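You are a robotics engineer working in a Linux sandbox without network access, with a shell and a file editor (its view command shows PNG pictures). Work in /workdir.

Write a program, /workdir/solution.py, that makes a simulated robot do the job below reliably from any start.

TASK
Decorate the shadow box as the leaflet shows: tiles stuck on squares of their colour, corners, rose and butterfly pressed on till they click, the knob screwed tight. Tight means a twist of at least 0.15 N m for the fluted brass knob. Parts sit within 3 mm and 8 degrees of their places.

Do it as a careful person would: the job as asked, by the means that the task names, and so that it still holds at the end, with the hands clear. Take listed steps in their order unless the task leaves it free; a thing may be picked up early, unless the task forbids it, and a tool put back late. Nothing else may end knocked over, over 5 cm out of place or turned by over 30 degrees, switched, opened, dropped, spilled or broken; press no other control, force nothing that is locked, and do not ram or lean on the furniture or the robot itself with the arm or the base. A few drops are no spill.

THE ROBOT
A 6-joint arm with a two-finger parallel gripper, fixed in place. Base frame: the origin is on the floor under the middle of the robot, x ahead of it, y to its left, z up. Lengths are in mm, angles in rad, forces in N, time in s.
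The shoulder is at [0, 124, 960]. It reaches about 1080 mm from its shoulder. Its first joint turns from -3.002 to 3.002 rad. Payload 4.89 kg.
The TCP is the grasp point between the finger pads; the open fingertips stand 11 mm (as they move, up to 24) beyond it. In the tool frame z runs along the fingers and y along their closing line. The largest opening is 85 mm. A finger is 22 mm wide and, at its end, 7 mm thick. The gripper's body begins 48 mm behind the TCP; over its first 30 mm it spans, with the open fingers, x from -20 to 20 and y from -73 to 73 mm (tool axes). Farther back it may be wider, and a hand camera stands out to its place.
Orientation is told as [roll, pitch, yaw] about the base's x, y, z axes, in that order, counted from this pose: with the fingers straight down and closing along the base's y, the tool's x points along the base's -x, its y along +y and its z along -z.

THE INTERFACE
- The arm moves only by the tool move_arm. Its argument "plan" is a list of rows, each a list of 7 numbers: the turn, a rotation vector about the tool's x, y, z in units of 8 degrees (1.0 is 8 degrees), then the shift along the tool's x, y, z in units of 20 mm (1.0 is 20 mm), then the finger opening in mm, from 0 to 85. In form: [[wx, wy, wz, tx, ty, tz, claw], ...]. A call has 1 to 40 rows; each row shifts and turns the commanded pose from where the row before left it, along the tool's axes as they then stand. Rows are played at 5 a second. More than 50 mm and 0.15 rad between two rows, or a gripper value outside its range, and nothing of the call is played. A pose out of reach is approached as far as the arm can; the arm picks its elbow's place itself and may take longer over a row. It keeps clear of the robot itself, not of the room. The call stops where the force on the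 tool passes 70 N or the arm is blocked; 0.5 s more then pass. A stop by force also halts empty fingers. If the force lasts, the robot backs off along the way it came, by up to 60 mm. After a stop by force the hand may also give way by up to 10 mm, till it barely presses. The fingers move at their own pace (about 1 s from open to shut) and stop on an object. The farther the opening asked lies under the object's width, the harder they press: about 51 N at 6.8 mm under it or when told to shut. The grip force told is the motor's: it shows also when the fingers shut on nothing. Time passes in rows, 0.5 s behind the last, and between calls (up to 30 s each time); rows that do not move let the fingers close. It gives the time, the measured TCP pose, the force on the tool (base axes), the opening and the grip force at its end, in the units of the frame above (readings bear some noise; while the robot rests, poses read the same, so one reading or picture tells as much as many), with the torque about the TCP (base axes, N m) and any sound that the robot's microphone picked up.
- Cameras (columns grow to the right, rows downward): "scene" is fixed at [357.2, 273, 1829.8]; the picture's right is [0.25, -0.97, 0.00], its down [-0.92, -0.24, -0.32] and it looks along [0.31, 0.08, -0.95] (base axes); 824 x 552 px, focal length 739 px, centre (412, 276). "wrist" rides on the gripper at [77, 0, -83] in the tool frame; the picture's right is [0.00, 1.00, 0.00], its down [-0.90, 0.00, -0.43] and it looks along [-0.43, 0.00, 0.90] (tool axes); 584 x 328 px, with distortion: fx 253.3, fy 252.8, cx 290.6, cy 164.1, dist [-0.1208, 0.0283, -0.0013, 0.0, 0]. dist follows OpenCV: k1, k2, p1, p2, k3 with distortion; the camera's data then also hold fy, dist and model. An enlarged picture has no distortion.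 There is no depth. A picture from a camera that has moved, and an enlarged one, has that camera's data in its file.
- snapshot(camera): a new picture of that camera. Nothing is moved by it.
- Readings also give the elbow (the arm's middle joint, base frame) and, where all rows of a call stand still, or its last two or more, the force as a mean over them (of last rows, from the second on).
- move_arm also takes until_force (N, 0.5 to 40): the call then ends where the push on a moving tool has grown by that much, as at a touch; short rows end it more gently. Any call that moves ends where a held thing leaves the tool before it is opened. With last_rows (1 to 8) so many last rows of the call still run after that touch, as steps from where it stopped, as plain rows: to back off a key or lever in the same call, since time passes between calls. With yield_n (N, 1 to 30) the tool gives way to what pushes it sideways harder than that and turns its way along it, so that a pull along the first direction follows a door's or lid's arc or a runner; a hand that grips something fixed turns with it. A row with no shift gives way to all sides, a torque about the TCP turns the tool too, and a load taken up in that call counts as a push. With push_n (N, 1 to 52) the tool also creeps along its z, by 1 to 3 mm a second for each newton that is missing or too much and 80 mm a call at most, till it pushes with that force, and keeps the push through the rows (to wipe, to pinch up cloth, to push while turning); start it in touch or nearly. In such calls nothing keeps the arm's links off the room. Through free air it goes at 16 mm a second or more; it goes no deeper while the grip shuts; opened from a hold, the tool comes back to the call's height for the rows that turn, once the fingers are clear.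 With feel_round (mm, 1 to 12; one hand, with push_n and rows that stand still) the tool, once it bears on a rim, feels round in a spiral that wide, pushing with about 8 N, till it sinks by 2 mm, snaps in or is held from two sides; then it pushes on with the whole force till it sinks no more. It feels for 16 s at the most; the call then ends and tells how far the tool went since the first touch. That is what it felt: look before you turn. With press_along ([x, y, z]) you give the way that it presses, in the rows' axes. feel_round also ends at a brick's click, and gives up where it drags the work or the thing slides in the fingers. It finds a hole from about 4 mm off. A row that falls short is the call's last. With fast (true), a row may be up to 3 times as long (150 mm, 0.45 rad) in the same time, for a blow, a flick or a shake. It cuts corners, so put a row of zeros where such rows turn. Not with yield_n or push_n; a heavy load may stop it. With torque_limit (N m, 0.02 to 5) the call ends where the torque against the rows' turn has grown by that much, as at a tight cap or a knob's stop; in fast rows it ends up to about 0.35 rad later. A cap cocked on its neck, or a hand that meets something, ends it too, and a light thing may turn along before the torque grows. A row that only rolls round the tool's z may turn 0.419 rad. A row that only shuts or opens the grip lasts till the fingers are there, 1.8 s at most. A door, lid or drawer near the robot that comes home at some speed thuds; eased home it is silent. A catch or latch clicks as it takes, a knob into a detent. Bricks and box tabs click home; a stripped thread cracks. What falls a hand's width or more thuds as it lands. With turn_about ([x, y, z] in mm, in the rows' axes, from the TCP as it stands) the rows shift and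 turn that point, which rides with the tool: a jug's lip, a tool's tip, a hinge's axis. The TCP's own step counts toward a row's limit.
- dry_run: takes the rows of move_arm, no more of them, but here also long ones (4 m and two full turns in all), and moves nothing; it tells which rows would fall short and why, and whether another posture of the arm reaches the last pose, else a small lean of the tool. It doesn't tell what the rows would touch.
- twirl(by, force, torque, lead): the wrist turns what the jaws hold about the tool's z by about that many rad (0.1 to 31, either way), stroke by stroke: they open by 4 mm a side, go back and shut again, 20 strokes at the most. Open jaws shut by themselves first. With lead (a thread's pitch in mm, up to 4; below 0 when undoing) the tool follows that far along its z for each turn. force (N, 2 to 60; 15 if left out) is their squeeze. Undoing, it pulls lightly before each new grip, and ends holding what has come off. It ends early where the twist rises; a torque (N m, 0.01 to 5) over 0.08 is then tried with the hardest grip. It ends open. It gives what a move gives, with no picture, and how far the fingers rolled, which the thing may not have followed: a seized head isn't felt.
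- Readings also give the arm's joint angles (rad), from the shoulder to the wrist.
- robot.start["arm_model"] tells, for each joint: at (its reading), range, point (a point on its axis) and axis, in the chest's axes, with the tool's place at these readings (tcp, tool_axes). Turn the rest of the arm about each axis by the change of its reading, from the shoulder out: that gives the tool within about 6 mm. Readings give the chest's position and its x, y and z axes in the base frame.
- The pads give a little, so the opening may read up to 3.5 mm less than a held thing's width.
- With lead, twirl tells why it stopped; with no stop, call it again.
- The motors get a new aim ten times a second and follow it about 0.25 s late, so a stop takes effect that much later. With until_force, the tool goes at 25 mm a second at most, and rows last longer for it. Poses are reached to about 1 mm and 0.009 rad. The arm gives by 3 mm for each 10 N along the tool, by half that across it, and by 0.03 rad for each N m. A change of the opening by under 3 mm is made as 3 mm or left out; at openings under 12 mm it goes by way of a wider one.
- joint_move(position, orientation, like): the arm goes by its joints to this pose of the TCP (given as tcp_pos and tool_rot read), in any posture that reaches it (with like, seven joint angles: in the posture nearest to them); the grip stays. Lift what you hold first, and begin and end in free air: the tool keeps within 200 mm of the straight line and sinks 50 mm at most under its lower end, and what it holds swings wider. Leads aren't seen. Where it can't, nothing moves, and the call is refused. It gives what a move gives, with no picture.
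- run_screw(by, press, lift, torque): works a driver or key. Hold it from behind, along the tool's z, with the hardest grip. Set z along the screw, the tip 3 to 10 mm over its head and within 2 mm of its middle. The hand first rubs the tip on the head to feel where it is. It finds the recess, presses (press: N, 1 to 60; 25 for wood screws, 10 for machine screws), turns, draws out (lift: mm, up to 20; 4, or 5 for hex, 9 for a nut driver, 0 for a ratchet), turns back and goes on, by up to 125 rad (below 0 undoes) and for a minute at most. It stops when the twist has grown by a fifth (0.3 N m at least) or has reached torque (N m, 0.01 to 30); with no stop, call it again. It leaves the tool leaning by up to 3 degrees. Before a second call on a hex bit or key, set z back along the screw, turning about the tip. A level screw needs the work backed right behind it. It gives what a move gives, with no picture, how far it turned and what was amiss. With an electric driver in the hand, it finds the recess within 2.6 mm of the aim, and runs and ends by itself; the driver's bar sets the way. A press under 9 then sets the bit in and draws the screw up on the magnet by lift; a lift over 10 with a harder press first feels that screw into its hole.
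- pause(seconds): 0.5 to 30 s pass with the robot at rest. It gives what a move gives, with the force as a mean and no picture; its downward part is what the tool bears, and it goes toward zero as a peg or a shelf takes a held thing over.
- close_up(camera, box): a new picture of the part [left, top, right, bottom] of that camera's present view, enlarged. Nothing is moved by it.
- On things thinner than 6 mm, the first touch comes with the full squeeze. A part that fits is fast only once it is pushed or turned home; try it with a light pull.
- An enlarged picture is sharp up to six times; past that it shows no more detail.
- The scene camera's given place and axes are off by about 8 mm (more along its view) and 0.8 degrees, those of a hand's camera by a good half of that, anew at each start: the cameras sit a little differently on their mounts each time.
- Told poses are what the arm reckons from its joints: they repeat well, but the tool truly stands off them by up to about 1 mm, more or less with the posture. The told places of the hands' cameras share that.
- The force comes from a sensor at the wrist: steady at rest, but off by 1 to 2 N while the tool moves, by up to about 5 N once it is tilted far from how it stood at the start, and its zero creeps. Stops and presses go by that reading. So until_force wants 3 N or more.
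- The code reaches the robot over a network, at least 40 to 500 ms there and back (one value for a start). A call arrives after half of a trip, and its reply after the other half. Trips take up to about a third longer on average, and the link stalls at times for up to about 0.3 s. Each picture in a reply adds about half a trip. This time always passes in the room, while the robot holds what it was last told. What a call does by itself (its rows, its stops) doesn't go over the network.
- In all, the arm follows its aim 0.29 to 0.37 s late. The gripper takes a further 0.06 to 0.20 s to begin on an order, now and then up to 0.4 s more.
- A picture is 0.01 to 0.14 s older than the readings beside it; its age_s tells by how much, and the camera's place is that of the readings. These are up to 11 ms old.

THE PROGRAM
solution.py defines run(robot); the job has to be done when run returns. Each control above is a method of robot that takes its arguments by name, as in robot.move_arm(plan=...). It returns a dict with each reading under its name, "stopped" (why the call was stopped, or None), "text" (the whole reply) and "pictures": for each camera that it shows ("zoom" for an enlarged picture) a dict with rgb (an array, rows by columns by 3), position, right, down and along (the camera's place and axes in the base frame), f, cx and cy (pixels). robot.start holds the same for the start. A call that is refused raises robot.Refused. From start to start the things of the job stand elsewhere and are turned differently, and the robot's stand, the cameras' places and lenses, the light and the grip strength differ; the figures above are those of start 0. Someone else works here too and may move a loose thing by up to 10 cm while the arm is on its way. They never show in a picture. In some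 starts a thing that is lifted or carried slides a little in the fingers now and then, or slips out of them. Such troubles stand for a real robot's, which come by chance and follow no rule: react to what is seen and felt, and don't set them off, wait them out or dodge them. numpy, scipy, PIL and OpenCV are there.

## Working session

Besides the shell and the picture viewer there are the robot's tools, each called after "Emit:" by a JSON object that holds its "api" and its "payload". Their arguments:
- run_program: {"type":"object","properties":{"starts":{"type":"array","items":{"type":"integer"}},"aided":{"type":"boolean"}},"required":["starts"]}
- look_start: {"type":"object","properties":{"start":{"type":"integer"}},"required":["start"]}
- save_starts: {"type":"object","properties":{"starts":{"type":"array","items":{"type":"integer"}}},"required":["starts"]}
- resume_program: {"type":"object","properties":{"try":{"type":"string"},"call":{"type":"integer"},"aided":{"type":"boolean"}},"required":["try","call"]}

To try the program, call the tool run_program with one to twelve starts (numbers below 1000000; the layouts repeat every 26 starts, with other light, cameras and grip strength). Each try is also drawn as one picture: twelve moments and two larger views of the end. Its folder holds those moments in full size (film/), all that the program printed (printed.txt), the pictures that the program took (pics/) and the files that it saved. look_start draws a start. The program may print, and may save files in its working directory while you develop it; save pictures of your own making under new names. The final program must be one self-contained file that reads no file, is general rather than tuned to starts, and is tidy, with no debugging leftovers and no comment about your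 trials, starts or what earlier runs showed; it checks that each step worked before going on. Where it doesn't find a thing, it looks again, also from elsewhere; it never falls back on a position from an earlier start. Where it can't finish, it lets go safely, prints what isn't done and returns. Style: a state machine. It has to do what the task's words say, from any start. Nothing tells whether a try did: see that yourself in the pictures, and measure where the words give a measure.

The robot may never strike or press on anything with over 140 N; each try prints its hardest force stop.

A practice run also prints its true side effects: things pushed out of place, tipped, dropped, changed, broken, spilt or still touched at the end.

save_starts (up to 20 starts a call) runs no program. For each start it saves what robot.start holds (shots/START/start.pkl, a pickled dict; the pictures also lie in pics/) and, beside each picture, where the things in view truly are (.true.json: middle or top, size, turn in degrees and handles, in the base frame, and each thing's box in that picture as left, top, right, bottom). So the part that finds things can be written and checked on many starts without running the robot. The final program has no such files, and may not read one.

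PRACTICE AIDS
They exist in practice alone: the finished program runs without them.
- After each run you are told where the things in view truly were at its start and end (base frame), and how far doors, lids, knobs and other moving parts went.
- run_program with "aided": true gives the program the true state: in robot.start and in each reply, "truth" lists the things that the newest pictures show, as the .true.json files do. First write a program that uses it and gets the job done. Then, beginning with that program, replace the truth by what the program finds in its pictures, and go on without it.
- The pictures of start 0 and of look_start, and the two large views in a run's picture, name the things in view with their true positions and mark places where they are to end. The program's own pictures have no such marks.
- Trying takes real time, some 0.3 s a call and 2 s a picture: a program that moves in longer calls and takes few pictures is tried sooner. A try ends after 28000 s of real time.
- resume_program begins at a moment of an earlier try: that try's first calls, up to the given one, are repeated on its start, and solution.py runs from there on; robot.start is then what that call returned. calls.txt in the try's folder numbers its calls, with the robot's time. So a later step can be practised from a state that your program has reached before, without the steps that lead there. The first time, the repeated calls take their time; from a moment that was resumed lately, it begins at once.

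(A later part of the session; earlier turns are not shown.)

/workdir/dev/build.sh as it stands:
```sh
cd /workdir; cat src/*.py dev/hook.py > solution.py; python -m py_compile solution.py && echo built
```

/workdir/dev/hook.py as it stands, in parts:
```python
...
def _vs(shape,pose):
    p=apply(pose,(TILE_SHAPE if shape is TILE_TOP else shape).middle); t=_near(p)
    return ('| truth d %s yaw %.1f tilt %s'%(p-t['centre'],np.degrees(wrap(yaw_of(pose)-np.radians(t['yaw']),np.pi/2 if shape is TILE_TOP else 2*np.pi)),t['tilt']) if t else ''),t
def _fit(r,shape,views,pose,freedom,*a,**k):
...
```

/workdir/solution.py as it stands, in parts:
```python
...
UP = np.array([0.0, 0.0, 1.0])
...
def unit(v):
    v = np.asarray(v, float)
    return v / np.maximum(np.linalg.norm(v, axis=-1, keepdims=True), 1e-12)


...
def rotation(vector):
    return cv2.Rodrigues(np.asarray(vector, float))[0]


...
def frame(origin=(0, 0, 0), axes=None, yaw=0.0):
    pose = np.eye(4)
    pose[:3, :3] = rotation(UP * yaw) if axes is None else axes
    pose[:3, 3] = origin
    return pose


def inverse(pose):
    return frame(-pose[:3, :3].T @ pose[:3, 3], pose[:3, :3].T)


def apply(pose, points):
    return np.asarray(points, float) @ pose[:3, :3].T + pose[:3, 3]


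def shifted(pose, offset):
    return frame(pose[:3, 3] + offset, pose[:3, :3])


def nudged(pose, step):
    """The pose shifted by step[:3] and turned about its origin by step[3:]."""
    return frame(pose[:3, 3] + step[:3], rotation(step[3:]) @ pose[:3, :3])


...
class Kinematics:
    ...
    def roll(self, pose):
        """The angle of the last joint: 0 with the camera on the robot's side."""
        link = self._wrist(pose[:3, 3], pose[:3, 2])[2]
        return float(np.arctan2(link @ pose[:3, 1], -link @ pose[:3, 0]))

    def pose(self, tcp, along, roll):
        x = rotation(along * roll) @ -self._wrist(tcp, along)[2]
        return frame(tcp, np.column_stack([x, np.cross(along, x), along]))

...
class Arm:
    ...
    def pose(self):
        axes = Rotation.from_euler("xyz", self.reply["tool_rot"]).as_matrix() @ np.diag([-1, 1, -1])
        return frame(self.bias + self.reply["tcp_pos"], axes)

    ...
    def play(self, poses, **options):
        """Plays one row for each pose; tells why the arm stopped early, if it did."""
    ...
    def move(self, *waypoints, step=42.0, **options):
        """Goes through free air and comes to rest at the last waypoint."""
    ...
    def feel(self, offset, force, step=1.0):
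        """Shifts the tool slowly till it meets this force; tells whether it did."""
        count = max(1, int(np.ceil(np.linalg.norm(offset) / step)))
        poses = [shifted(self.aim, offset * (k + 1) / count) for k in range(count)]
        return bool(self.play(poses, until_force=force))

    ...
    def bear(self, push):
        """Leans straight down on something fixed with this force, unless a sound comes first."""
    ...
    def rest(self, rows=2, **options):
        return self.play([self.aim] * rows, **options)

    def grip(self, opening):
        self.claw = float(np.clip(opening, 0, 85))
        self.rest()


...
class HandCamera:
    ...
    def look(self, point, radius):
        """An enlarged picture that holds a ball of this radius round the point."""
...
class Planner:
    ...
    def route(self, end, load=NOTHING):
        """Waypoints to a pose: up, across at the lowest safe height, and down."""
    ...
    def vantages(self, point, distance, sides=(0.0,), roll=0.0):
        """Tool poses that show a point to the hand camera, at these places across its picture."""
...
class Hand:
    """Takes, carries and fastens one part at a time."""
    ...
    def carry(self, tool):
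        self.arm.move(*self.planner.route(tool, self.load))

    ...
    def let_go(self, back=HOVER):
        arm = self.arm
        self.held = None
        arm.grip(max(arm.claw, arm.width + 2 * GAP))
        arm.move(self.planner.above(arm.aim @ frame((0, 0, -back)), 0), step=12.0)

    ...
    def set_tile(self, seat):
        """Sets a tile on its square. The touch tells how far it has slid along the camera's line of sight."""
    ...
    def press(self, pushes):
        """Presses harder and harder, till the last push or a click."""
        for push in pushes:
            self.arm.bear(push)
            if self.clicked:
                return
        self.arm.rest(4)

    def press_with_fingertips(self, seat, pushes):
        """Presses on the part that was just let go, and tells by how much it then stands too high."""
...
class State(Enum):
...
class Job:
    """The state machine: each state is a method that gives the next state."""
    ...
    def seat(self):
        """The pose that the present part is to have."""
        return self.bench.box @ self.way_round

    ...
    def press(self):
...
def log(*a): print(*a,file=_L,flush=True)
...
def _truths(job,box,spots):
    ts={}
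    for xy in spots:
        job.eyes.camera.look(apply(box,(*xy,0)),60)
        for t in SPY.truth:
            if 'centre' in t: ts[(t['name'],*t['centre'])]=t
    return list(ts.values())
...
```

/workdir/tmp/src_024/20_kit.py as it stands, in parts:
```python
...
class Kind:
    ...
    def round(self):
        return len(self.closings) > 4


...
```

Emit:
{"api": "run_program", "payload": {"starts": [180,176,171,136,142,132], "aided": true}}

```text
start 180: the program ran to its end; ended at 629 s after 276 calls; force stops 0; side effects: sb tile8 on the floor; picture: runs/028_start180/film.png
truly, at the start (base frame, mm): gessoed shadow box middle [571.0, 462.0, 758.0], turned -93.0 degrees; teal pearl tile middle [434.0, 188.0, 734.0], turned 78.0 degrees; pink pearl tile middle [499.0, 256.0, 743.0], turned -150.0 degrees; teal pearl tile middle [761.0, 197.0, 734.0], turned 101.0 degrees; pink pearl tile middle [620.0, 207.0, 743.0], turned 83.0 degrees; teal pearl tile middle [500.0, 55.0, 738.0], turned 133.0 degrees; teal pearl tile middle [437.0, 133.0, 739.0], turned 49.0 degrees; pink pearl tile middle [446.0, 91.0, 741.0], turned -174.0 degrees; teal pearl tile middle [705.0, 162.0, 743.0], turned 28.0 degrees; pink pearl tile middle [562.0, 109.0, 743.0], turned -35.0 degrees; filigree corner middle [468.0, 890.0, 736.0], turned 52.0 degrees; filigree corner middle [459.0, 687.0, 744.0], turned -158.0 degrees; filigree corner middle [560.0, 821.0, 744.0], turned -69.0 degrees; filigree corner middle [542.0, 713.0, 744.0], turned -180.0 degrees; brass keyhole trim middle [759.0, 786.0, 734.0], turned 85.0 degrees; fluted brass knob middle [569.0, 658.0, 754.0], turned 90.0 degrees
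truly, at the end (base frame, mm): gessoed shadow box middle [571.0, 462.0, 758.0], turned -93.0 degrees; teal pearl tile middle [434.0, 188.0, 734.0], turned 78.0 degrees; pink pearl tile middle [499.0, 256.0, 743.0], turned -150.0 degrees; teal pearl tile middle [761.0, 197.0, 734.0], turned 101.0 degrees; pink pearl tile middle [544.0, 567.0, 770.0], turned 87.0 degrees; teal pearl tile middle [500.0, 55.0, 738.0], turned 132.0 degrees; pink pearl tile middle [628.0, 99.0, 743.0], turned -85.0 degrees; teal pearl tile middle [437.0, 133.0, 739.0], turned 49.0 degrees; pink pearl tile middle [446.0, 91.0, 740.0], turned -175.0 degrees; teal pearl tile middle [-37.0, 967.0, 11.0], turned 137.0 degrees; pink pearl tile middle [562.0, 109.0, 743.0], turned -35.0 degrees; filigree corner middle [468.0, 890.0, 736.0], turned 52.0 degrees; filigree corner middle [458.0, 687.0, 744.0], turned -158.0 degrees; filigree corner middle [560.0, 821.0, 744.0], turned -69.0 degrees; filigree corner middle [542.0, 713.0, 744.0], turned -180.0 degrees; brass keyhole trim middle [673.0, 458.0, 770.0], turned -93.0 degrees
PICK: the fingers did not get the keyhole trim
PICK: the fingers did not get the keyhole trim
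PICK: the fingers did not get the keyhole trim
PICK: the fingers did not get the keyhole trim
The box is decorated.
SCORE ok
TILT [3, 32]

start 176: the program ran to its end; ended at 360 s after 197 calls; force stops 0; side effects: none; picture: runs/028_start176/film.png
truly, at the start (base frame, mm): gessoed shadow box middle [558.0, 392.0, 758.0], turned -91.0 degrees; teal pearl tile middle [506.0, 215.0, 743.0], turned -175.0 degrees; pink pearl tile middle [573.0, 215.0, 743.0], turned 64.0 degrees; teal pearl tile middle [641.0, 114.0, 743.0], turned 156.0 degrees; pink pearl tile middle [710.0, 135.0, 743.0], turned -37.0 degrees; teal pearl tile middle [467.0, 67.0, 743.0], turned -95.0 degrees; pink pearl tile middle [594.0, 40.0, 743.0], turned -161.0 degrees; teal pearl tile middle [482.0, 173.0, 743.0], turned -1.0 degrees; pink pearl tile middle [618.0, 219.0, 743.0], turned -62.0 degrees; teal pearl tile middle [590.0, 87.0, 743.0], turned -90.0 degrees; pink pearl tile middle [514.0, 3.0, 734.0], turned 170.0 degrees; filigree corner middle [461.0, 671.0, 744.0], turned -38.0 degrees; filigree corner middle [463.0, 830.0, 736.0], turned 66.0 degrees; filigree corner middle [545.0, 835.0, 736.0], turned 75.0 degrees; filigree corner middle [543.0, 663.0, 744.0], turned -180.0 degrees; brass keyhole trim middle [739.0, 726.0, 740.0], turned 117.0 degrees
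truly, at the end (base frame, mm): gessoed shadow box middle [558.0, 392.0, 758.0], turned -91.0 degrees; teal pearl tile middle [506.0, 216.0, 743.0], turned -175.0 degrees; pink pearl tile middle [528.0, 496.0, 771.0], turned 89.0 degrees; teal pearl tile middle [641.0, 115.0, 743.0], turned 156.0 degrees; pink pearl tile middle [710.0, 136.0, 743.0], turned -38.0 degrees; teal pearl tile middle [467.0, 68.0, 743.0], turned -95.0 degrees; pink pearl tile middle [594.0, 41.0, 743.0], turned -161.0 degrees; teal pearl tile middle [560.0, 496.0, 771.0], turned -1.0 degrees; pink pearl tile middle [618.0, 220.0, 743.0], turned -62.0 degrees; teal pearl tile middle [590.0, 88.0, 743.0], turned -90.0 degrees; pink pearl tile middle [514.0, 3.0, 734.0], turned 170.0 degrees; filigree corner middle [460.0, 671.0, 744.0], turned -38.0 degrees; filigree corner middle [463.0, 830.0, 736.0], turned 66.0 degrees; filigree corner middle [545.0, 835.0, 736.0], turned 75.0 degrees; filigree corner middle [542.0, 663.0, 744.0], turned -180.0 degrees; brass keyhole trim middle [661.0, 390.0, 770.0], turned -91.0 degrees
PICK: the fingers did not get the keyhole trim
PICK: the fingers did not get the keyhole trim
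The box is decorated.
SCORE ['pink 2.3/-0/0']

start 171: the program ran to its end; ended at 393 s after 206 calls; force stops 0; side effects: none; picture: runs/028_start171/film.png
truly, at the start (base frame, mm): gessoed shadow box middle [574.0, 469.0, 758.0], turned -93.0 degrees; teal pearl tile middle [461.0, 265.0, 743.0], turned 52.0 degrees; pink pearl tile middle [608.0, 217.0, 743.0], turned 97.0 degrees; teal pearl tile middle [537.0, 131.0, 743.0], turned 148.0 degrees; pink pearl tile middle [708.0, 139.0, 743.0], turned 87.0 degrees; teal pearl tile middle [467.0, 108.0, 743.0], turned 22.0 degrees; pink pearl tile middle [590.0, 105.0, 743.0], turned 31.0 degrees; teal pearl tile middle [684.0, 277.0, 740.0], turned 116.0 degrees; pink pearl tile middle [628.0, 268.0, 742.0], turned -11.0 degrees; teal pearl tile middle [510.0, 182.0, 743.0], turned 99.0 degrees; pink pearl tile middle [638.0, 72.0, 743.0], turned 159.0 degrees; filigree corner middle [461.0, 795.0, 744.0], turned 101.0 degrees; filigree corner middle [510.0, 677.0, 744.0], turned -147.0 degrees; filigree corner middle [602.0, 789.0, 744.0], turned -57.0 degrees; filigree corner middle [627.0, 887.0, 736.0], turned 23.0 degrees; brass keyhole trim middle [711.0, 736.0, 742.0], turned -32.0 degrees
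truly, at the end (base frame, mm): gessoed shadow box middle [523.0, 457.0, 758.0], turned -97.0 degrees; teal pearl tile middle [537.0, 559.0, 771.0], turned -8.0 degrees; pink pearl tile middle [608.0, 217.0, 743.0], turned 97.0 degrees; teal pearl tile middle [537.0, 131.0, 743.0], turned 148.0 degrees; pink pearl tile middle [708.0, 140.0, 743.0], turned 87.0 degrees; teal pearl tile middle [467.0, 108.0, 743.0], turned 22.0 degrees; pink pearl tile middle [590.0, 105.0, 743.0], turned 31.0 degrees; teal pearl tile middle [684.0, 277.0, 740.0], turned 115.0 degrees; pink pearl tile middle [505.0, 562.0, 771.0], turned 83.0 degrees; teal pearl tile middle [510.0, 182.0, 743.0], turned 99.0 degrees; pink pearl tile middle [638.0, 72.0, 743.0], turned 159.0 degrees; filigree corner middle [461.0, 795.0, 744.0], turned 101.0 degrees; filigree corner middle [510.0, 677.0, 744.0], turned -147.0 degrees; filigree corner middle [602.0, 789.0, 744.0], turned -57.0 degrees; filigree corner middle [627.0, 887.0, 736.0], turned 23.0 degrees; brass keyhole trim middle [625.0, 444.0, 770.0], turned -97.0 degrees
PICK: the fingers did not get the keyhole trim
The box is decorated.
SCORE ok
TILT [1, 2]

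start 136: the program ran to its end; ended at 313 s after 169 calls; force stops 0; side effects: none; picture: runs/028_start136/film.png
truly, at the start (base frame, mm): gessoed shadow box middle [672.0, 355.0, 758.0], turned -90.0 degrees; teal pearl tile middle [570.0, 161.0, 743.0], turned -64.0 degrees; pink pearl tile middle [745.0, 180.0, 739.0], turned 119.0 degrees; teal pearl tile middle [793.0, 49.0, 743.0], turned -57.0 degrees; pink pearl tile middle [801.0, -28.0, 743.0], turned -137.0 degrees; teal pearl tile middle [751.0, -44.0, 734.0], turned -77.0 degrees; pink pearl tile middle [692.0, -11.0, 743.0], turned 125.0 degrees; teal pearl tile middle [551.0, 16.0, 743.0], turned 147.0 degrees; pink pearl tile middle [678.0, 167.0, 742.0], turned -90.0 degrees; teal pearl tile middle [847.0, 93.0, 734.0], turned 171.0 degrees; pink pearl tile middle [595.0, -14.0, 743.0], turned -127.0 degrees; filigree corner middle [561.0, 753.0, 741.0], turned -20.0 degrees; filigree corner middle [589.0, 627.0, 744.0], turned 0.0 degrees; filigree corner middle [698.0, 790.0, 736.0], turned 56.0 degrees; filigree corner middle [573.0, 556.0, 744.0], turned -54.0 degrees; brass keyhole trim middle [846.0, 690.0, 740.0], turned -33.0 degrees
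truly, at the end (base frame, mm): gessoed shadow box middle [672.0, 355.0, 758.0], turned -90.0 degrees; teal pearl tile middle [569.0, 162.0, 743.0], turned -64.0 degrees; pink pearl tile middle [745.0, 180.0, 739.0], turned 118.0 degrees; teal pearl tile middle [672.0, 459.0, 771.0], turned -90.0 degrees; pink pearl tile middle [801.0, -27.0, 743.0], turned -137.0 degrees; teal pearl tile middle [751.0, -44.0, 734.0], turned -77.0 degrees; pink pearl tile middle [692.0, -10.0, 743.0], turned 125.0 degrees; teal pearl tile middle [550.0, 16.0, 743.0], turned 147.0 degrees; pink pearl tile middle [640.0, 458.0, 770.0], turned -90.0 degrees; teal pearl tile middle [847.0, 93.0, 734.0], turned 171.0 degrees; pink pearl tile middle [595.0, -14.0, 743.0], turned -126.0 degrees; filigree corner middle [561.0, 753.0, 741.0], turned -20.0 degrees; filigree corner middle [589.0, 627.0, 744.0], turned 0.0 degrees; filigree corner middle [698.0, 790.0, 736.0], turned 56.0 degrees; filigree corner middle [573.0, 556.0, 744.0], turned -54.0 degrees; brass keyhole trim middle [775.0, 355.0, 770.0], turned -90.0 degrees
The box is decorated.
SCORE ['pink 2.4/-0/0']

start 142: the program ran to its end; ended at 540 s after 230 calls; force stops 0; side effects: none; picture: runs/028_start142/film.png
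truly, at the start (base frame, mm): gessoed shadow box middle [570.0, 409.0, 758.0], turned -7.0 degrees; teal pearl tile middle [611.0, 230.0, 739.0], turned -140.0 degrees; pink pearl tile middle [698.0, 232.0, 739.0], turned 12.0 degrees; teal pearl tile middle [653.0, 23.0, 743.0], turned 14.0 degrees; pink pearl tile middle [728.0, 64.0, 743.0], turned -18.0 degrees; teal pearl tile middle [611.0, 51.0, 743.0], turned 94.0 degrees; pink pearl tile middle [604.0, 118.0, 743.0], turned -117.0 degrees; teal pearl tile middle [464.0, 178.0, 743.0], turned -119.0 degrees; pink pearl tile middle [678.0, 162.0, 743.0], turned -69.0 degrees; teal pearl tile middle [705.0, 13.0, 740.0], turned -103.0 degrees; pink pearl tile middle [495.0, 34.0, 743.0], turned 162.0 degrees; filigree corner middle [617.0, 840.0, 736.0], turned -3.0 degrees; filigree corner middle [467.0, 725.0, 744.0], turned 170.0 degrees; filigree corner middle [454.0, 636.0, 746.0], turned -50.0 degrees; filigree corner middle [543.0, 663.0, 744.0], turned 180.0 degrees; brass keyhole trim middle [782.0, 743.0, 734.0], turned 141.0 degrees
truly, at the end (base frame, mm): gessoed shadow box middle [569.0, 409.0, 758.0], turned -7.0 degrees; teal pearl tile middle [611.0, 230.0, 739.0], turned -141.0 degrees; pink pearl tile middle [698.0, 232.0, 739.0], turned 12.0 degrees; teal pearl tile middle [653.0, 23.0, 743.0], turned 14.0 degrees; pink pearl tile middle [728.0, 64.0, 743.0], turned -18.0 degrees; teal pearl tile middle [611.0, 51.0, 743.0], turned 94.0 degrees; pink pearl tile middle [463.0, 392.0, 771.0], turned -7.0 degrees; teal pearl tile middle [467.0, 422.0, 771.0], turned -97.0 degrees; pink pearl tile middle [678.0, 162.0, 743.0], turned -69.0 degrees; teal pearl tile middle [705.0, 13.0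, 739.0], turned -102.0 degrees; pink pearl tile middle [495.0, 34.0, 743.0], turned 162.0 degrees; filigree corner middle [617.0, 840.0, 736.0], turned -3.0 degrees; filigree corner middle [467.0, 725.0, 744.0], turned 170.0 degrees; filigree corner middle [454.0, 636.0, 746.0], turned -50.0 degrees; filigree corner middle [543.0, 663.0, 744.0], turned 180.0 degrees; brass keyhole trim middle [581.0, 511.0, 770.0], turned -7.0 degrees
CHECK: the teal tile does not sit in its place
The box is decorated.
SCORE ok
TILT [1, 1]

start 132: the program ran to its end; ended at 415 s after 220 calls; force stops 0; side effects: none; picture: runs/028_start132/film.png
truly, at the start (base frame, mm): gessoed shadow box middle [563.0, 370.0, 758.0], turned -87.0 degrees; teal pearl tile middle [638.0, 115.0, 743.0], turned -120.0 degrees; pink pearl tile middle [679.0, 162.0, 743.0], turned 87.0 degrees; teal pearl tile middle [750.0, 77.0, 734.0], turned -108.0 degrees; pink pearl tile middle [699.0, 101.0, 743.0], turned -107.0 degrees; teal pearl tile middle [466.0, -11.0, 743.0], turned -14.0 degrees; pink pearl tile middle [691.0, -4.0, 743.0], turned -69.0 degrees; teal pearl tile middle [557.0, 183.0, 739.0], turned 154.0 degrees; pink pearl tile middle [444.0, 150.0, 740.0], turned 0.0 degrees; teal pearl tile middle [599.0, -28.0, 743.0], turned -134.0 degrees; pink pearl tile middle [701.0, 59.0, 743.0], turned 164.0 degrees; filigree corner middle [630.0, 782.0, 736.0], turned 45.0 degrees; filigree corner middle [562.0, 696.0, 744.0], turned 96.0 degrees; filigree corner middle [428.0, 562.0, 740.0], turned 173.0 degrees; filigree corner middle [500.0, 609.0, 744.0], turned -168.0 degrees; brass keyhole trim middle [757.0, 664.0, 739.0], turned 144.0 degrees
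truly, at the end (base frame, mm): gessoed shadow box middle [561.0, 371.0, 758.0], turned -87.0 degrees; teal pearl tile middle [556.0, 474.0, 771.0], turned -87.0 degrees; pink pearl tile middle [678.0, 162.0, 743.0], turned 87.0 degrees; teal pearl tile middle [750.0, 77.0, 734.0], turned -108.0 degrees; pink pearl tile middle [526.0, 472.0, 770.0], turned -177.0 degrees; teal pearl tile middle [466.0, -11.0, 743.0], turned -14.0 degrees; pink pearl tile middle [691.0, -4.0, 743.0], turned -69.0 degrees; teal pearl tile middle [557.0, 184.0, 739.0], turned 154.0 degrees; pink pearl tile middle [444.0, 150.0, 740.0], turned 0.0 degrees; teal pearl tile middle [599.0, -28.0, 743.0], turned -134.0 degrees; pink pearl tile middle [701.0, 59.0, 743.0], turned 164.0 degrees; filigree corner middle [630.0, 782.0, 736.0], turned 45.0 degrees; filigree corner middle [562.0, 696.0, 744.0], turned 96.0 degrees; filigree corner middle [428.0, 562.0, 740.0], turned 173.0 degrees; filigree corner middle [500.0, 609.0, 744.0], turned -168.0 degrees; brass keyhole trim middle [663.0, 377.0, 770.0], turned -87.0 degrees
CHECK: the pink tile does not sit in its place
The box is decorated.
SCORE ok
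TILT [1, 1]
```

```bash
cd /workdir; for s in 180 171 142; do echo == $s; awk '/^LOCATE.*keyhole/{exit} {print}' runs/028_start$s/log.txt | grep -v "survey #\|BOX_TOP\|boards\|calibrate\|locate\[\|grasp\|AIM\|FASTEN" | sed 's/d(tool)//; s/ agree//; s/_SHAPE//; s/  */ /g; s/| truth d/|/' | cut -c1-120; done
```

```text
== 180
 FIND_BOX #0 
 SURVEY #17 
LOCATE #25 pink tile
 fit[1] #32 TILE_TOP 0.75 [ 0.63 -0.02 0. ] [ 0. 0. -0.] | [-1.54 1.44 -0.48] yaw 0.4 tilt 0
 took w 22.1 [ 0.33 0. 25.56]
 fit[3] #40 DOT 0.94 [-0.2 0.06 -0. ] [-0. -0. 0.] 
 fit[4] #41 TILE 1.00 [-0.25 0. 0. ] [ 0. -0. 0.] | [-0.83 0.71 -1.33] yaw 0.2 tilt 0
 fit[5] #41 TILE 1.00 [-0.89 -0. 0.93] [ 0. -0. 0.] | [-0.19 0.68 -2.26] yaw 0.2 tilt 0
 FORCED miss
 put_on [ 0.25 -0.05 0.3 ] F [0.74 1.77 5.8 ]
 put_on [ 0.07 -0.25 0.4 ] F [ 0.25 -2.18 5.98]
 PRESS #61 
 bear 15.0 [-0.97 0.34 13.91] z 798.0
 press_on 0.26
 fit[7] #72 TILE 0.74 [ 1.88 -0.72 -0.01] [-0. 0. -0.1] | [-0.77 -0.06 -1.55] yaw 0.2 tilt 0
 fit[8] #72 TILE_TOP 0.73 [ 1.82 -0.17 -0.01] [-0. 0. -0.] | [-0.69 0.49 -1.55] yaw 0.1 tilt 0
LOCATE #72 teal tile
 fit[10] #79 TILE_TOP 1.00 [0.38 0.21 0. ] [-0. -0. 0.2] | [-1.13 1.6 -0.67] yaw 0.2 tilt 0
 took w 22.1 [ 0.09 0. 25.96]
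 fit[12] #87 DOT 1.00 [-0.08 0.21 0. ] [-0. 0. -0.] 
 fit[13] #88 TILE 1.00 [ 0.23 -0. 0. ] [ 0. 0. -0.] | [-0.65 0.87 -1.06] yaw 0.1 tilt 0
 fit[14] #88 TILE 1.00 [-0.71 -0.01 1.38] [ 0. 0. -0.] | [ 0.29 0.83 -2.45] yaw 0.1 tilt 0
 put_on [0.02 0.16 0.47] F [-1.38 -1.24 6.21]
 PRESS #97 
 bear 15.0 [-1.28 -0.52 14.71] z 798.5
 press_on 0.73
 fit[16] #109 TILE_TOP 0.98 [-0.18 0.78 0. ] [-0. -0. 0.5] | [-0.8 0.87 -0.55] yaw -0.3 tilt 0
 fit[17] #109 TILE 1.00 [-0.24 0.94 0. ] [-0. -0. 0.2] | [-0.73 1.03 -0.55] yaw -0.1 tilt 0
== 171
 FIND_BOX #0 
 SURVEY #17 
LOCATE #25 pink tile
 fit[1] #32 TILE_TOP 0.92 [ 0.12 0.34 -0. ] [-0. 0. 0.7] | [-0.8 -0.21 -0.09] yaw -0.6 tilt 0
 took w 22.0 [ 0.24 0. 25.92]
 fit[5] #44 DOT 0.94 [-0.25 0.09 0. ] [-0. 0. -0.] 
 fit[6] #45 TILE 1.00 [-0.32 0. 0. ] [-0. 0. -0.] | [ 0.28 -1.37 -0.46] yaw 89.2 tilt 0
 fit[7] #45 TILE 1.00 [-0.04 0. -0.4 ] [-0. 0. -0.] | [ 0.24 -1.65 -0.06] yaw 89.2 tilt 0
 FORCED miss
 put_on [-0.23 0.61 -0.13] F [-1.51 -1.26 6.56]
 put_on [ 0.39 0.35 -0.03] F [0.82 1.17 5.94]
 PRESS #65 
 bear 15.0 [-1.45 -2.09 13.72] z 797.7
 press_on -0.11
 fit[9] #75 TILE_TOP 0.94 [-0.02 1.49 -0.01] [0. 0. 0.1] | [-0.42 -1.42 -1.5 ] yaw 0.2 tilt 0
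 fit[10] #75 TILE 0.76 [ 0.03 1.67 -0.01] [0. 0. 0.] | [-0.6 -1.44 -1.5 ] yaw 90.3 tilt 0
LOCATE #75 teal tile
 fit[12] #82 TILE_TOP 0.99 [ 0.44 -0.43 0. ] [ 0. -0. -0.3] | [-0.87 -0.9 -0.46] yaw 0.4 tilt 2
 took w 22.0 [ 0.2 0. 25.95]
 fit[14] #90 DOT 1.00 [-0.03 0.22 -0. ] [0. 0. 0.] 
 fit[15] #91 TILE 1.00 [ 0.02 0. -0. ] [0. 0. 0.] | [ 0.09 -1.47 -0.48] yaw -0.6 tilt 3
 fit[16] #91 TILE 1.00 [-0.39 0. 0.58] [0. 0. 0.] | [ 0.5 -1.52 -1.06] yaw -0.6 tilt 3
 put_on [-0.26 0.27 0.97] F [-0.09 -0.08 5.34]
 PRESS #103 
 bear 15.0 [-2.15 -0.31 13.88] z 798.0
 press_on 0.22
 fit[18] #114 TILE_TOP 0.73 [-0.02 0.71 0. ] [ 0. -0. 1.2] | [-0.17 0.11 -1.5 ] yaw -0.7 tilt 0
 fit[19] #114 TILE 0.78 [-0.04 0.59 0. ] [ 0. -0. 0.8] | [-0.17 -0.01 -1.5 ] yaw -0.4 tilt 0
== 142
 FIND_BOX #0 
 SURVEY #17 
LOCATE #25 teal tile
 fit[1] #32 TILE_TOP 1.00 [ 0.06 -0.24 0. ] [0. 0. 0.5] | [1.03 0.54 0.33] yaw -0.5 tilt 0
 took w 21.9 [ 0.12 0. 26.4 ]
 fit[3] #44 DOT 1.00 [-0.29 0.03 0. ] [-0. -0. -0.] 
 fit[4] #45 TILE 1.00 [-0.2 -0. 0. ] [ 0. -0. -0.] | [1.85 0.9 0.49] yaw 179.1 tilt 0
 fit[5] #45 TILE 1.00 [-0.6 0. 0.59] [ 0. -0. -0.] | [ 2.25 0.86 -0.11] yaw 179.1 tilt 0
 FORCED miss
 put_on [ 0.41 -0.01 0.33] F [-1.3 -0.67 5.08]
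 put_on [-0.43 0.06 0.23] F [-0.55 -0.15 5.03]
 PRESS #63 
 bear 15.0 [-3.93 -2.17 14.42] z 799.1
 press_on 0.13
 fit[7] #73 TILE 0.99 [ 2.46 -0.82 -0.01] [-0. -0. -0.4] | [ 1.3 0.07 -0.29] yaw -179.7 tilt 0
 fit[8] #73 TILE_TOP 0.76 [ 2.38 -0.36 -0.01] [-0. -0. -0.4] | [ 1.44 0.52 -0.29] yaw 0.3 tilt 0
 !! check Setback('the teal tile does not sit in its place') w 70.5
 RECOVER #73 
LOCATE #73 teal tile
 fit[10] #80 TILE_TOP 0.76 [0.38 0.02 0. ] [ 0. -0. -0.] | [0.98 0.27 0.08] yaw 0.4 tilt 0
 took w 21.9 [-0.24 0. 25.76]
 fit[12] #89 DOT 1.00 [-0.36 0.06 -0. ] [ 0. 0. -0.] 
 fit[13] #90 TILE 1.00 [-0.24 -0. -0. ] [-0. -0. 0.] | [1.95 0.94 0.25] yaw 180.0 tilt 0
 fit[14] #90 TILE 1.00 [-0.69 -0. 0.66] [-0. -0. 0.] | [ 2.39 0.88 -0.41] yaw 180.0 tilt 0
 put_on [ 0.24 -0.07 0.36] F [-0.47 -0.91 4.63]
 PRESS #98 
 bear 15.0 [-2.96 -2.28 14.49] z 799.2
 press_on 0.22
 fit[16] #108 TILE 0.78 [-0.86 0.37 -0. ] [-0. -0. 0.1] | [ 1.45 1.01 -0.29] yaw 179.8 tilt 0
 fit[17] #108 TILE_TOP 0.75 [-1.03 -0.21 -0. ] [ 0. 0. -0.7] | [ 1.54 0.42 -0.29] yaw 0.6 tilt 0
LOCATE #108 pink tile
 fit[19] #115 TILE_TOP 0.75 [ 0.4 -0.11 -0. ] [0. 0. 0.3] | [0.75 0.63 0.82] yaw -0.5 tilt 0
 took w 21.9 [-0.16 0. 25.56]
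 fit[21] #123 DOT 0.94 [-0.11 0.11 0. ] [ 0. -0. 0.] 
 fit[22] #124 TILE 1.00 [-0.03 -0. 0. ] [-0. 0. -0.] | [1.34 0.12 0.78] yaw -180.0 tilt 0
 fit[23] #124 TILE 1.00 [-0.73 -0.01 1.02] [-0. 0. -0.] | [ 1.43 0.81 -0.24] yaw -180.0 tilt 0
 put_on [-0.08 0.24 0.59] F [-0.7 -0.73 5.92]
 PRESS #133 
 bear 15.0 [-3.32 -2.25 14.92] z 799.3
 press_on 0.25
 fit[25] #143 TILE_TOP 0.99 [-0.36 -0.2 -0. ] [ 0. -0. -0.2] | [ 1.41 1.19 -0.29] yaw 0.1 tilt 0
 fit[26] #143 TILE 0.74 [-0.21 -0.8 0. ] [ 0. -0. -0.2] | [ 1.98 0.97 -0.29] yaw -179.9 tilt 0
```

```bash
cd /workdir; grep -i "tilt" runs/*/printed.txt | cut -c1-200 | head -30; ls runs | tr '\n' ' '; ls dev; ls tmp | tr '\n' ' '
```

```text
runs/004_start0/printed.txt:[{"name": "gessoed shadow box", "centre": [673.0, 339.0, 758.0], "size": [254.0, 254.0, 56.0], "yaw": -92.0, "tilt": 0, "foot_top_z": [730.0, 786.0]}, {"name": "teal pearl 
runs/004_start0/printed.txt:[{"name": "gessoed shadow box", "centre": [673.0, 339.0, 758.0], "size": [254.0, 254.0, 56.0], "yaw": -92.0, "tilt": 0, "foot_top_z": [730.0, 786.0]}, {"name": "teal pearl 
runs/004_start0/printed.txt:[{"name": "gessoed shadow box", "centre": [673.0, 339.0, 758.0], "size": [254.0, 254.0, 56.0], "yaw": -92.0, "tilt": 0, "foot_top_z": [730.0, 786.0]}, {"name": "teal pearl 
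runs/004_start0/printed.txt:[{"name": "gessoed shadow box", "centre": [673.0, 339.0, 758.0], "size": [254.0, 254.0, 56.0], "yaw": -92.0, "tilt": 0, "foot_top_z": [730.0, 786.0]}, {"name": "pink pearl 
runs/004_start0/printed.txt:[{"name": "gessoed shadow box", "centre": [673.0, 339.0, 758.0], "size": [254.0, 254.0, 56.0], "yaw": -92.0, "tilt": 0, "foot_top_z": [730.0, 786.0]}, {"name": "pink pearl 
runs/006_start0/printed.txt:{'stopped': None, 'text': 'would fall short: row 1, 2 (row 1: joint 3 at its end (1 is at the shoulder); short by 135.0 mm and 0.0 rad; another posture of the arm reaches t
runs/006_start0/printed.txt:{'stopped': None, 'text': 'every row is in reach', 'every row is in reach': '', 'truth': [{'name': 'gessoed shadow box', 'centre': [673.0, 339.0, 758.0], 'size': [254.0, 25
runs/026_start142/printed.txt:TILT [1, 1]
runs/028_start132/printed.txt:TILT [1, 1]
runs/028_start142/printed.txt:TILT [1, 1]
runs/028_start171/printed.txt:TILT [1, 2]
runs/028_start180/printed.txt:TILT [3, 32]
002_start1 004_start0 005_start0 006_start0 007_start26 007_start28 008_start105 008_start108 008_start110 008_start115 008_start117 008_start119 008_start128 009_start52 009_start54 009_start61 009_start63 009_start65 009_start73 010_start1 011_start1 012_start1 013_start1 014_start1 015_start1 016_start1 017_start1 018_start1 019_start1 020_start1 021_start1 022_start1 023_start1 024_start130 024_start132 024_start133 024_start134 024_start135 024_start136 024_start137 024_start138 024_start139 024_start140 024_start142 024_start144 025_start130 025_start132 025_start133 025_start136 025_start137 025_start142 026_start130 026_start132 026_start133 026_start136 026_start137 026_start142 027_start167 027_start169 027_start171 027_start172 027_start173 027_start174 027_start175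 027_start176 027_start177 027_start178 027_start179 027_start180 028_start132 028_start136 028_start142 028_start171 028_start176 028_start180 ba.py
base.py
boxm.py
brief.sh
build.sh
collect.py
e1.py
hook.py
lib.py
mont.py
ov.py
ov2.py
pics.py
pk.py
resume.txt
short.py
short2.py
slips.py
sub.py
t1.py
t10.py
t11.py
t12.py
t13.py
t14.py
t15.py
t16.py
t17.py
t18.py
t19.py
t2.py
t20.py
t21.py
t3.py
t4.py
t5.py
t6.py
t7.py
t8.py
t9.py
tiles.py
v1.py
v2.py
v3.py
x1.py
x2.py
x3.py
x4.py
x5.py
a.png b.png desks.pkl e.py k.txt log.txt m0.png m1.png m2.png m3.png m4.png rows.npy src_024 src_027 
```

```bash
cd /workdir; for r in runs/01[1-9]_start1 runs/02[0-3]_start1; do echo "== $r"; cut -c1-260 $r/printed.txt | head -9; done | head -90; cat dev/x5.py | head -60
```

```text
== runs/011_start1
crash
== runs/012_start1
FASTEN: the pink tile does not stick
FASTEN: the pink tile does not stick
FASTEN: the pink tile does not stick
FASTEN: the pink tile does not stick
FASTEN: the pink tile does not stick
FASTEN: the pink tile does not stick
FASTEN: the pink tile does not stick
FASTEN: the pink tile does not stick
FASTEN: the pink tile does not stick
== runs/013_start1
== runs/014_start1
== runs/015_start1
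== runs/016_start1
== runs/017_start1
== runs/018_start1
== runs/019_start1
== runs/020_start1
PICK: no pink tile lies where one seemed to
PICK: no pink tile lies where one seemed to
PICK: no rose lies where one seemed to
The box is decorated.
== runs/021_start1
Traceback (most recent call last):
  File "solution.py", line 1709, in run
    log(cam,t); b=t['box']; c=np.array([b[0]+b[2],b[1]+b[3]])/2
                  ~^^^^^^^
KeyError: 'box'
== runs/022_start1
Traceback (most recent call last):
  File "solution.py", line 1710, in run
    robot.close_up(camera=cam,box=[float(v) for v in np.clip(np.r_[c-(48,28),c+(48,28)],0,None)])
    ~~~~~~~~~~~~~~^^^^^^^^^^^^^^^^^^^^^^^^^^^^^^^^^^^^^^^^^^^^^^^^^^^^^^^^^^^^^^^^^^^^^^^^^^^^^^^
  File "solution.py", line 1628, in call
== runs/023_start1
def run(robot):
    global SPY
    SPY=robot=Spy(robot)
    o=robot.snapshot(camera='wrist'); 
    for cam in ('scene',):
        o=robot.snapshot(camera=cam)
        for t in o['truth']:
            if 'pearl' in t['name'] and t['tilt']>90:
                log(cam,t); c=Picture(o['pictures'][cam]).project(t['centre'])
                robot.close_up(camera=cam,box=[float(v) for v in np.clip(np.r_[c-(48,28),c+(48,28)],0,None)])
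```

```bash
cd /workdir; ls runs/002_start1/pics | head -30 | tr '\n' ' '; ls runs/028_start180/film; tail -22 runs/028_start180/calls.txt | tr '\n' ';'; tail -3 runs/028_start180/log.txt | cut -c1-300
```

```text
000_scene.json 000_scene.png 000_wrist.json 000_wrist.png 00_0s.png
01_24s.png
02_58s.png
03_85s.png
04_110s.png
05_139s.png
06_198s.png
07_253s.png
08_313s.png
09_396s.png
10_555s.png
11_629s.png
255 575.1 s close_up;256 576.8 s move_arm;257 578.9 s move_arm;258 584.0 s move_arm;259 586.9 s move_arm;260 587.1 s close_up;261 587.3 s close_up;262 587.5 s close_up;263 587.8 s close_up;264 591.3 s move_arm;265 594.0 s move_arm;266 595.8 s move_arm;267 601.9 s move_arm;268 610.7 s move_arm;269 611.8 s move_arm;270 617.7 s move_arm;271 621.8 s move_arm;272 623.5 s move_arm;273 625.1 s move_arm;274 628.7 s move_arm;275 628.8 s close_up;276 629.0 s close_up;real 625.1308250427246 {'snapshot': 0.6590385437011719, 'move_arm': 487.18843483924866, 'close_up': 38.695744037628174} cpu 88.511146945
SCORE pink 1.4/0/0 teal 1.5/0/0 keyh 1.0/0/0
   #268 move_arm {} z944.8 F [0.2, 0.7, -7.8] M [-1.0, 0.23, 0.04] w 48.0 heard: thud, thud, thud
```

```bash
cd /workdir; cat > dev/stick.py <<'E'

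CAP=3000
_survey=Job.survey
def _s(j):
    r=_survey(j); b=j.bench
    b.places=b.places[:10]
    return r
Job.survey=_s
TREAT=[('none',0),('grip',15),('grip',35),('tip',5),('tip',10),('tip',15),('tip',15),('tip',25),('tip',40),('long',15)]; DONE=[]
def _f(j):
    h=j.hand; how,f=TREAT[len(DONE)%10]; DONE.append((how,f,j.place)); h.set_tile(j.seat)
    if how=='grip': h.press((f,)); j.arm.bear(4)
    j.part.pose=j.seat
    if how in('none','grip'): h.let_go(); j.arm.grip(70); return State.CHECK
    h.let_go(20); h.press_with_fingertips(j.seat,(min(f,15),f)); return State.CHECK
Job.fasten=_f
_pr=Hand.press
def _p(s,p):
    _pr(s,p)
    if DONE[-1][0]=='long': s.arm.rest(25)
Hand.press=_p
def _score(job):
    b=job.bench; arm=job.arm; K=arm.kinematics; box=b.box
    t=K.pose(apply(b.desk,(-60,0,200)),unit(b.desk[:3,0]-0.1*UP),3.0); arm.move(shifted(arm.aim,50*UP),t); 
    for k,y in enumerate((100,-100)):
        p=job.eyes.camera.look(apply(b.desk,(230,y,180)),75); cv2.imwrite(f'leaf{k}.png',p.rgb[...,::-1])
    arm.move(K.pose(apply(b.desk,(-100,0,300)),-UP,0))
    tool=min([box@frame((103,0,5),rotation(UP*(k+.5)*np.pi)@np.diag([-1,1,-1])) for k in range(2)],key=lambda t:abs(K.roll(t)))
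    arm.claw=70; job.hand.carry(shifted(tool,60*UP)); arm.move(tool,step=10); arm.grip(30); held=inverse(tool)@box
    up=shifted(tool,330*UP-120*b.desk[:3,0]); arm.move(shifted(tool,60*UP),up,step=10); last=0
    for a in (0,20,30,40,50,60,70,80,90,100,110):
        arm.play([nudged(up,np.r_[0,0,0,-box[:3,1]*np.radians(x)]) for x in [*np.linspace(last,a,6),a,a,a,a]]); last=a
        ts={}
        for cam in('wrist','scene'):
            for t in SPY.snapshot(camera=cam)['truth']:
                if 'centre' in t: ts[(t['name'],*t['centre'])]=t
        B=arm.pose@held; tb=[t for t in ts.values() if 'gess' in t['name']]
        hi=[apply(inverse(B),t['centre']).round().astype(int).tolist() for t in ts.values() if 'pearl' in t['name'] and t['centre'][2]>780]
        log('TILT',a,tb and tb[0]['tilt'],' '.join('%s%d:%.0f'%(how,f,min([np.linalg.norm(p.seat[:2,3]-h[:2]) for h in hi]+[99])) for how,f,p in DONE))
    arm.play([nudged(up,np.r_[0,0,0,-box[:3,1]*np.radians(x)]) for x in np.linspace(last,0,36)])
    arm.move(shifted(tool,60*UP),shifted(tool,25*UP),step=10); arm.feel(-35*UP,8); arm.grip(70); arm.move(shifted(tool,60*UP)); arm.claw=85
    arm.move(*job.planner.route(job.planner.vantages(box[:3,3],420)[0]))
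    ts=_truths(job,box,[(-103,-60),(60,-103),(-103,60),(-60,-103)]); tb=[t for t in ts if 'gessoed' in t['name']][0]; box=frame((*tb['centre'][:2],tb['foot_top_z'][0]+36),yaw=np.radians(tb['yaw']))
    print('TILT',' '.join('%s%d:%.0f'%(how,f,min(np.linalg.norm(apply(box@p.seat,(0,0,4.5))-t['centre']) for t in ts)) for how,f,p in DONE))
E
sh dev/build.sh; cat dev/stick.py >> solution.py; python3 -c "import solution"; for s in 180 176 171; do echo == $s; awk '/^LOCATE.*keyhole/{f=1} f' runs/028_start$s/log.txt | grep "locate\[\|grasp\|!!\|took\|drag t\|leant" | sed 's/keyhole trim//; s/| truth.*//; s/Setback//; s/  */ /g' | cut -c1-100; done
```

```text
built
== 180
 locate[18] #113 agree 0.97 [758.3 786.5 729.6] yaw 85 tilt 0.0 
 grasp open 69.2 lean 35 tooltilt 35 roll 0.0 slack 10
 !! pick ('the fingers did not get the ') w 20.3
 locate[20] #132 agree 0.86 [756. 793.8 729. ] yaw 79 tilt 0.0 
 grasp open 69.2 lean 35 tooltilt 35 roll 0.1 slack 16
 !! pick ('the fingers did not get the ') w 20.3
 locate[22] #147 agree 0.92 [756.6 796.5 729.5] yaw -101 tilt 0.0 
 grasp open 69.2 lean 35 tooltilt 35 roll 0.1 slack 14
 !! pick ('the fingers did not get the ') w 20.0
 locate[24] #162 agree 0.94 [758.9 799.5 729.3] yaw 79 tilt 0.0 
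 grasp open 69.2 lean 35 tooltilt 35 roll 0.1 slack 10
 !! pick ('the fingers did not get the ') w 20.3
 locate[26] #213 agree 0.90 [760.8 804.6 729.2] yaw 73 tilt 0.0 
 grasp open 44.1 lean 40 tooltilt 40 roll -0.3 slack 9
 took w 30.4 [-0.44 0. 35.16]
 locate[28] #231 agree 0.85 [578.9 204.7 737.6] yaw 4 tilt 0.0 
 grasp open 39.0 lean 0 tooltilt 0 roll 0.1 slack 373
 took w 30.1 [ 0.15 0. 24.95]
== 176
 locate[18] #119 agree 0.98 [739.1 725.5 735.7] yaw 117 tilt 8.2 
 grasp open 53.1 lean 35 tooltilt 36 roll 2.3 slack 9
 !! pick ('the fingers did not get the ') w 20.1
 locate[20] #134 agree 0.98 [731.8 724. 737.1] yaw 100 tilt 14.3 
 grasp open 53.1 lean 35 tooltilt 33 roll -0.5 slack 18
 !! pick ('the fingers did not get the ') w 20.4
 locate[22] #149 agree 0.97 [724.7 724.3 737.9] yaw -86 tilt 0.0 
 grasp open 39.0 lean 20 tooltilt 20 roll -1.0 slack 8
 took w 29.9 [-5.62 0. 31.39]
 locate[24] #166 agree 1.00 [504.7 728.2 737.6] yaw 45 tilt 0.0 
 grasp open 39.0 lean 0 tooltilt 0 roll 0.1 slack 73
 took w 29.9 [-0.18 0. 24.39]
== 171
 locate[20] #118 agree 0.92 [711.5 734.8 737.4] yaw 148 tilt 0.0 
 grasp open 53.1 lean 30 tooltilt 30 roll 0.8 slack 14
 !! pick ('the fingers did not get the ') w 20.0
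 locate[22] #137 agree 0.89 [711.8 741.9 737.4] yaw -15 tilt 0.0 
 grasp open 44.1 lean 25 tooltilt 25 roll 0.7 slack 6
 took w 30.8 [-4.53 0. 32.65]
 locate[24] #156 agree 0.98 [636.7 679.5 737.4] yaw 41 tilt 0.0 
 grasp open 39.0 lean 0 tooltilt 0 roll -0.0 slack 35
 took w 30.1 [-0. 0. 25.41]
```

Emit:
{"api": "run_program", "payload": {"starts": [169,175,142], "aided": true}}

```text
start 169: the program ran to its end; ended at 824 s after 473 calls; force stops 0; side effects: sb tile8 on the floor; sb box is still touched; picture: runs/029_start169/film.png
truly, at the start (base frame, mm): gessoed shadow box middle [657.0, -82.0, 758.0], turned -2.0 degrees; teal pearl tile middle [720.0, -288.0, 743.0], turned -116.0 degrees; pink pearl tile middle [661.0, -323.0, 743.0], turned 152.0 degrees; teal pearl tile middle [822.0, -485.0, 740.0], turned -61.0 degrees; pink pearl tile middle [599.0, -444.0, 743.0], turned 5.0 degrees; teal pearl tile middle [808.0, -397.0, 743.0], turned 59.0 degrees; pink pearl tile middle [836.0, -353.0, 740.0], turned -71.0 degrees; teal pearl tile middle [792.0, -312.0, 743.0], turned -154.0 degrees; pink pearl tile middle [538.0, -413.0, 738.0], turned 170.0 degrees; teal pearl tile middle [716.0, -403.0, 743.0], turned 53.0 degrees; pink pearl tile middle [604.0, -383.0, 743.0], turned -30.0 degrees; filigree corner middle [552.0, 271.0, 746.0], turned -2.0 degrees; filigree corner middle [728.0, 324.0, 736.0], turned 96.0 degrees; filigree corner middle [627.0, 245.0, 744.0], turned 161.0 degrees; filigree corner middle [542.0, 146.0, 742.0], turned 26.0 degrees; brass keyhole trim middle [758.0, 130.0, 742.0], turned 40.0 degrees
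truly, at the end (base frame, mm): gessoed shadow box middle [646.0, -81.0, 781.0], turned -2.0 degrees; teal pearl tile middle [613.0, -183.0, 793.0], turned -92.0 degrees; pink pearl tile middle [703.0, -186.0, 792.0], turned 178.0 degrees; teal pearl tile middle [546.0, -17.0, 796.0], turned -92.0 degrees; pink pearl tile middle [545.0, -47.0, 795.0], turned 88.0 degrees; teal pearl tile middle [544.0, -78.0, 795.0], turned -2.0 degrees; pink pearl tile middle [543.0, -107.0, 795.0], turned -92.0 degrees; teal pearl tile middle [542.0, -138.0, 795.0], turned 178.0 degrees; pink pearl tile middle [643.0, -184.0, 793.0], turned 178.0 degrees; pink pearl tile middle [583.0, -182.0, 794.0], turned -2.0 degrees; filigree corner middle [552.0, 271.0, 746.0], turned -2.0 degrees; filigree corner middle [728.0, 324.0, 736.0], turned 96.0 degrees; filigree corner middle [627.0, 245.0, 744.0], turned 161.0 degrees; filigree corner middle [542.0, 146.0, 742.0], turned 26.0 degrees; brass keyhole trim middle [758.0, 130.0, 742.0], turned 40.0 degrees; fluted brass knob middle [635.0, 140.0, 754.0], turned 147.0 degrees
The box is decorated.
[ WARN:0@725.113] global loadsave.cpp:1063 imwrite_ Unsupported depth image for selected encoder is fallbacked to CV_8U.

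start 175: the program ran to its end; ended at 907 s after 458 calls; force stops 0; side effects: sb tile4 broken; picture: runs/029_start175/film.png
truly, at the start (base frame, mm): gessoed shadow box middle [515.0, 382.0, 758.0], turned -9.0 degrees; teal pearl tile middle [641.0, 195.0, 743.0], turned -86.0 degrees; pink pearl tile middle [384.0, 158.0, 734.0], turned 178.0 degrees; teal pearl tile middle [665.0, 58.0, 743.0], turned -101.0 degrees; pink pearl tile middle [424.0, 105.0, 743.0], turned 142.0 degrees; teal pearl tile middle [700.0, 140.0, 734.0], turned 124.0 degrees; pink pearl tile middle [538.0, 137.0, 743.0], turned -168.0 degrees; teal pearl tile middle [549.0, 200.0, 743.0], turned -60.0 degrees; pink pearl tile middle [467.0, 208.0, 743.0], turned 9.0 degrees; teal pearl tile middle [647.0, 127.0, 743.0], turned -27.0 degrees; pink pearl tile middle [548.0, 37.0, 743.0], turned 101.0 degrees; filigree corner middle [419.0, 718.0, 744.0], turned 60.0 degrees; filigree corner middle [395.0, 615.0, 744.0], turned 169.0 degrees; filigree corner middle [572.0, 738.0, 744.0], turned -40.0 degrees; filigree corner middle [487.0, 834.0, 736.0], turned 50.0 degrees; brass keyhole trim middle [645.0, 680.0, 742.0], turned -90.0 degrees
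truly, at the end (base frame, mm): gessoed shadow box middle [515.0, 383.0, 762.0], turned -10.0 degrees; teal pearl tile middle [469.0, 287.0, 778.0], turned -100.0 degrees; pink pearl tile middle [419.0, 431.0, 773.0], turned -100.0 degrees; teal pearl tile middle [413.0, 401.0, 774.0], turned -10.0 degrees; pink pearl tile middle [557.0, 272.0, 778.0], turned 170.0 degrees; teal pearl tile middle [-8846.0, 3899.0, -59998.0], turned 171.0 degrees; pink pearl tile middle [547.0, 254.0, 735.0], turned -7.0 degrees; teal pearl tile middle [520.0, 255.0, 735.0], turned -64.0 degrees; pink pearl tile middle [408.0, 372.0, 775.0], turned 80.0 degrees; teal pearl tile middle [404.0, 342.0, 776.0], turned -10.0 degrees; pink pearl tile middle [439.0, 292.0, 778.0], turned 80.0 degrees; filigree corner middle [419.0, 718.0, 744.0], turned 60.0 degrees; filigree corner middle [395.0, 615.0, 744.0], turned 169.0 degrees; filigree corner middle [572.0, 738.0, 744.0], turned -40.0 degrees; filigree corner middle [487.0, 834.0, 736.0], turned 50.0 degrees; brass keyhole trim middle [645.0, 680.0, 742.0], turned -90.0 degrees
The box is decorated.
[ WARN:0@754.600] global loadsave.cpp:1063 imwrite_ Unsupported depth image for selected encoder is fallbacked to CV_8U.
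TILT none0:8 grip15:30 grip35:32 tip5:8 tip10:6 tip15:8 tip15:3 tip25:30 tip40:4 long15:5

start 142: the program ran to its end; ended at 1006 s after 467 calls; force stops 0; side effects: sb tile5 on the floor; sb tile6 on the floor; sb tile9 on the floor; picture: runs/029_start142/film.png
truly, at the start (base frame, mm): gessoed shadow box middle [570.0, 409.0, 758.0], turned -7.0 degrees; teal pearl tile middle [611.0, 230.0, 739.0], turned -140.0 degrees; pink pearl tile middle [698.0, 232.0, 739.0], turned 12.0 degrees; teal pearl tile middle [653.0, 23.0, 743.0], turned 14.0 degrees; pink pearl tile middle [728.0, 64.0, 743.0], turned -18.0 degrees; teal pearl tile middle [611.0, 51.0, 743.0], turned 94.0 degrees; pink pearl tile middle [604.0, 118.0, 743.0], turned -117.0 degrees; teal pearl tile middle [464.0, 178.0, 743.0], turned -119.0 degrees; pink pearl tile middle [678.0, 162.0, 743.0], turned -69.0 degrees; teal pearl tile middle [705.0, 13.0, 740.0], turned -103.0 degrees; pink pearl tile middle [495.0, 34.0, 743.0], turned 162.0 degrees; filigree corner middle [617.0, 840.0, 736.0], turned -3.0 degrees; filigree corner middle [467.0, 725.0, 744.0], turned 170.0 degrees; filigree corner middle [454.0, 636.0, 746.0], turned -50.0 degrees; filigree corner middle [543.0, 663.0, 744.0], turned 180.0 degrees; brass keyhole trim middle [782.0, 743.0, 734.0], turned 141.0 degrees
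truly, at the end (base frame, mm): gessoed shadow box middle [571.0, 409.0, 758.0], turned -7.0 degrees; teal pearl tile middle [476.0, 481.0, 771.0], turned -97.0 degrees; pink pearl tile middle [466.0, 392.0, 771.0], turned -97.0 degrees; teal pearl tile middle [469.0, 421.0, 770.0], turned 83.0 degrees; pink pearl tile middle [473.0, 451.0, 770.0], turned 83.0 degrees; teal pearl tile middle [529.0, 310.0, 770.0], turned 84.0 degrees; pink pearl tile middle [443.0, 549.0, 4.0], turned -45.0 degrees; teal pearl tile middle [462.0, 330.0, 4.0], turned -80.0 degrees; pink pearl tile middle [500.0, 314.0, 771.0], turned -97.0 degrees; teal pearl tile middle [462.0, 362.0, 770.0], turned 83.0 degrees; filigree corner middle [617.0, 840.0, 736.0], turned -3.0 degrees; filigree corner middle [467.0, 725.0, 744.0], turned 170.0 degrees; filigree corner middle [454.0, 636.0, 746.0], turned -50.0 degrees; filigree corner middle [543.0, 663.0, 744.0], turned 180.0 degrees; brass keyhole trim middle [782.0, 743.0, 734.0], turned 141.0 degrees; fluted brass knob middle [537.0, 831.0, 746.0], turned 146.0 degrees
The box is decorated.
[ WARN:0@837.168] global loadsave.cpp:1063 imwrite_ Unsupported depth image for selected encoder is fallbacked to CV_8U.
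TILT none0:60 grip15:90 grip35:30 tip5:1 tip10:1 tip15:1 tip15:1 tip25:1 tip40:1 long15:1
```

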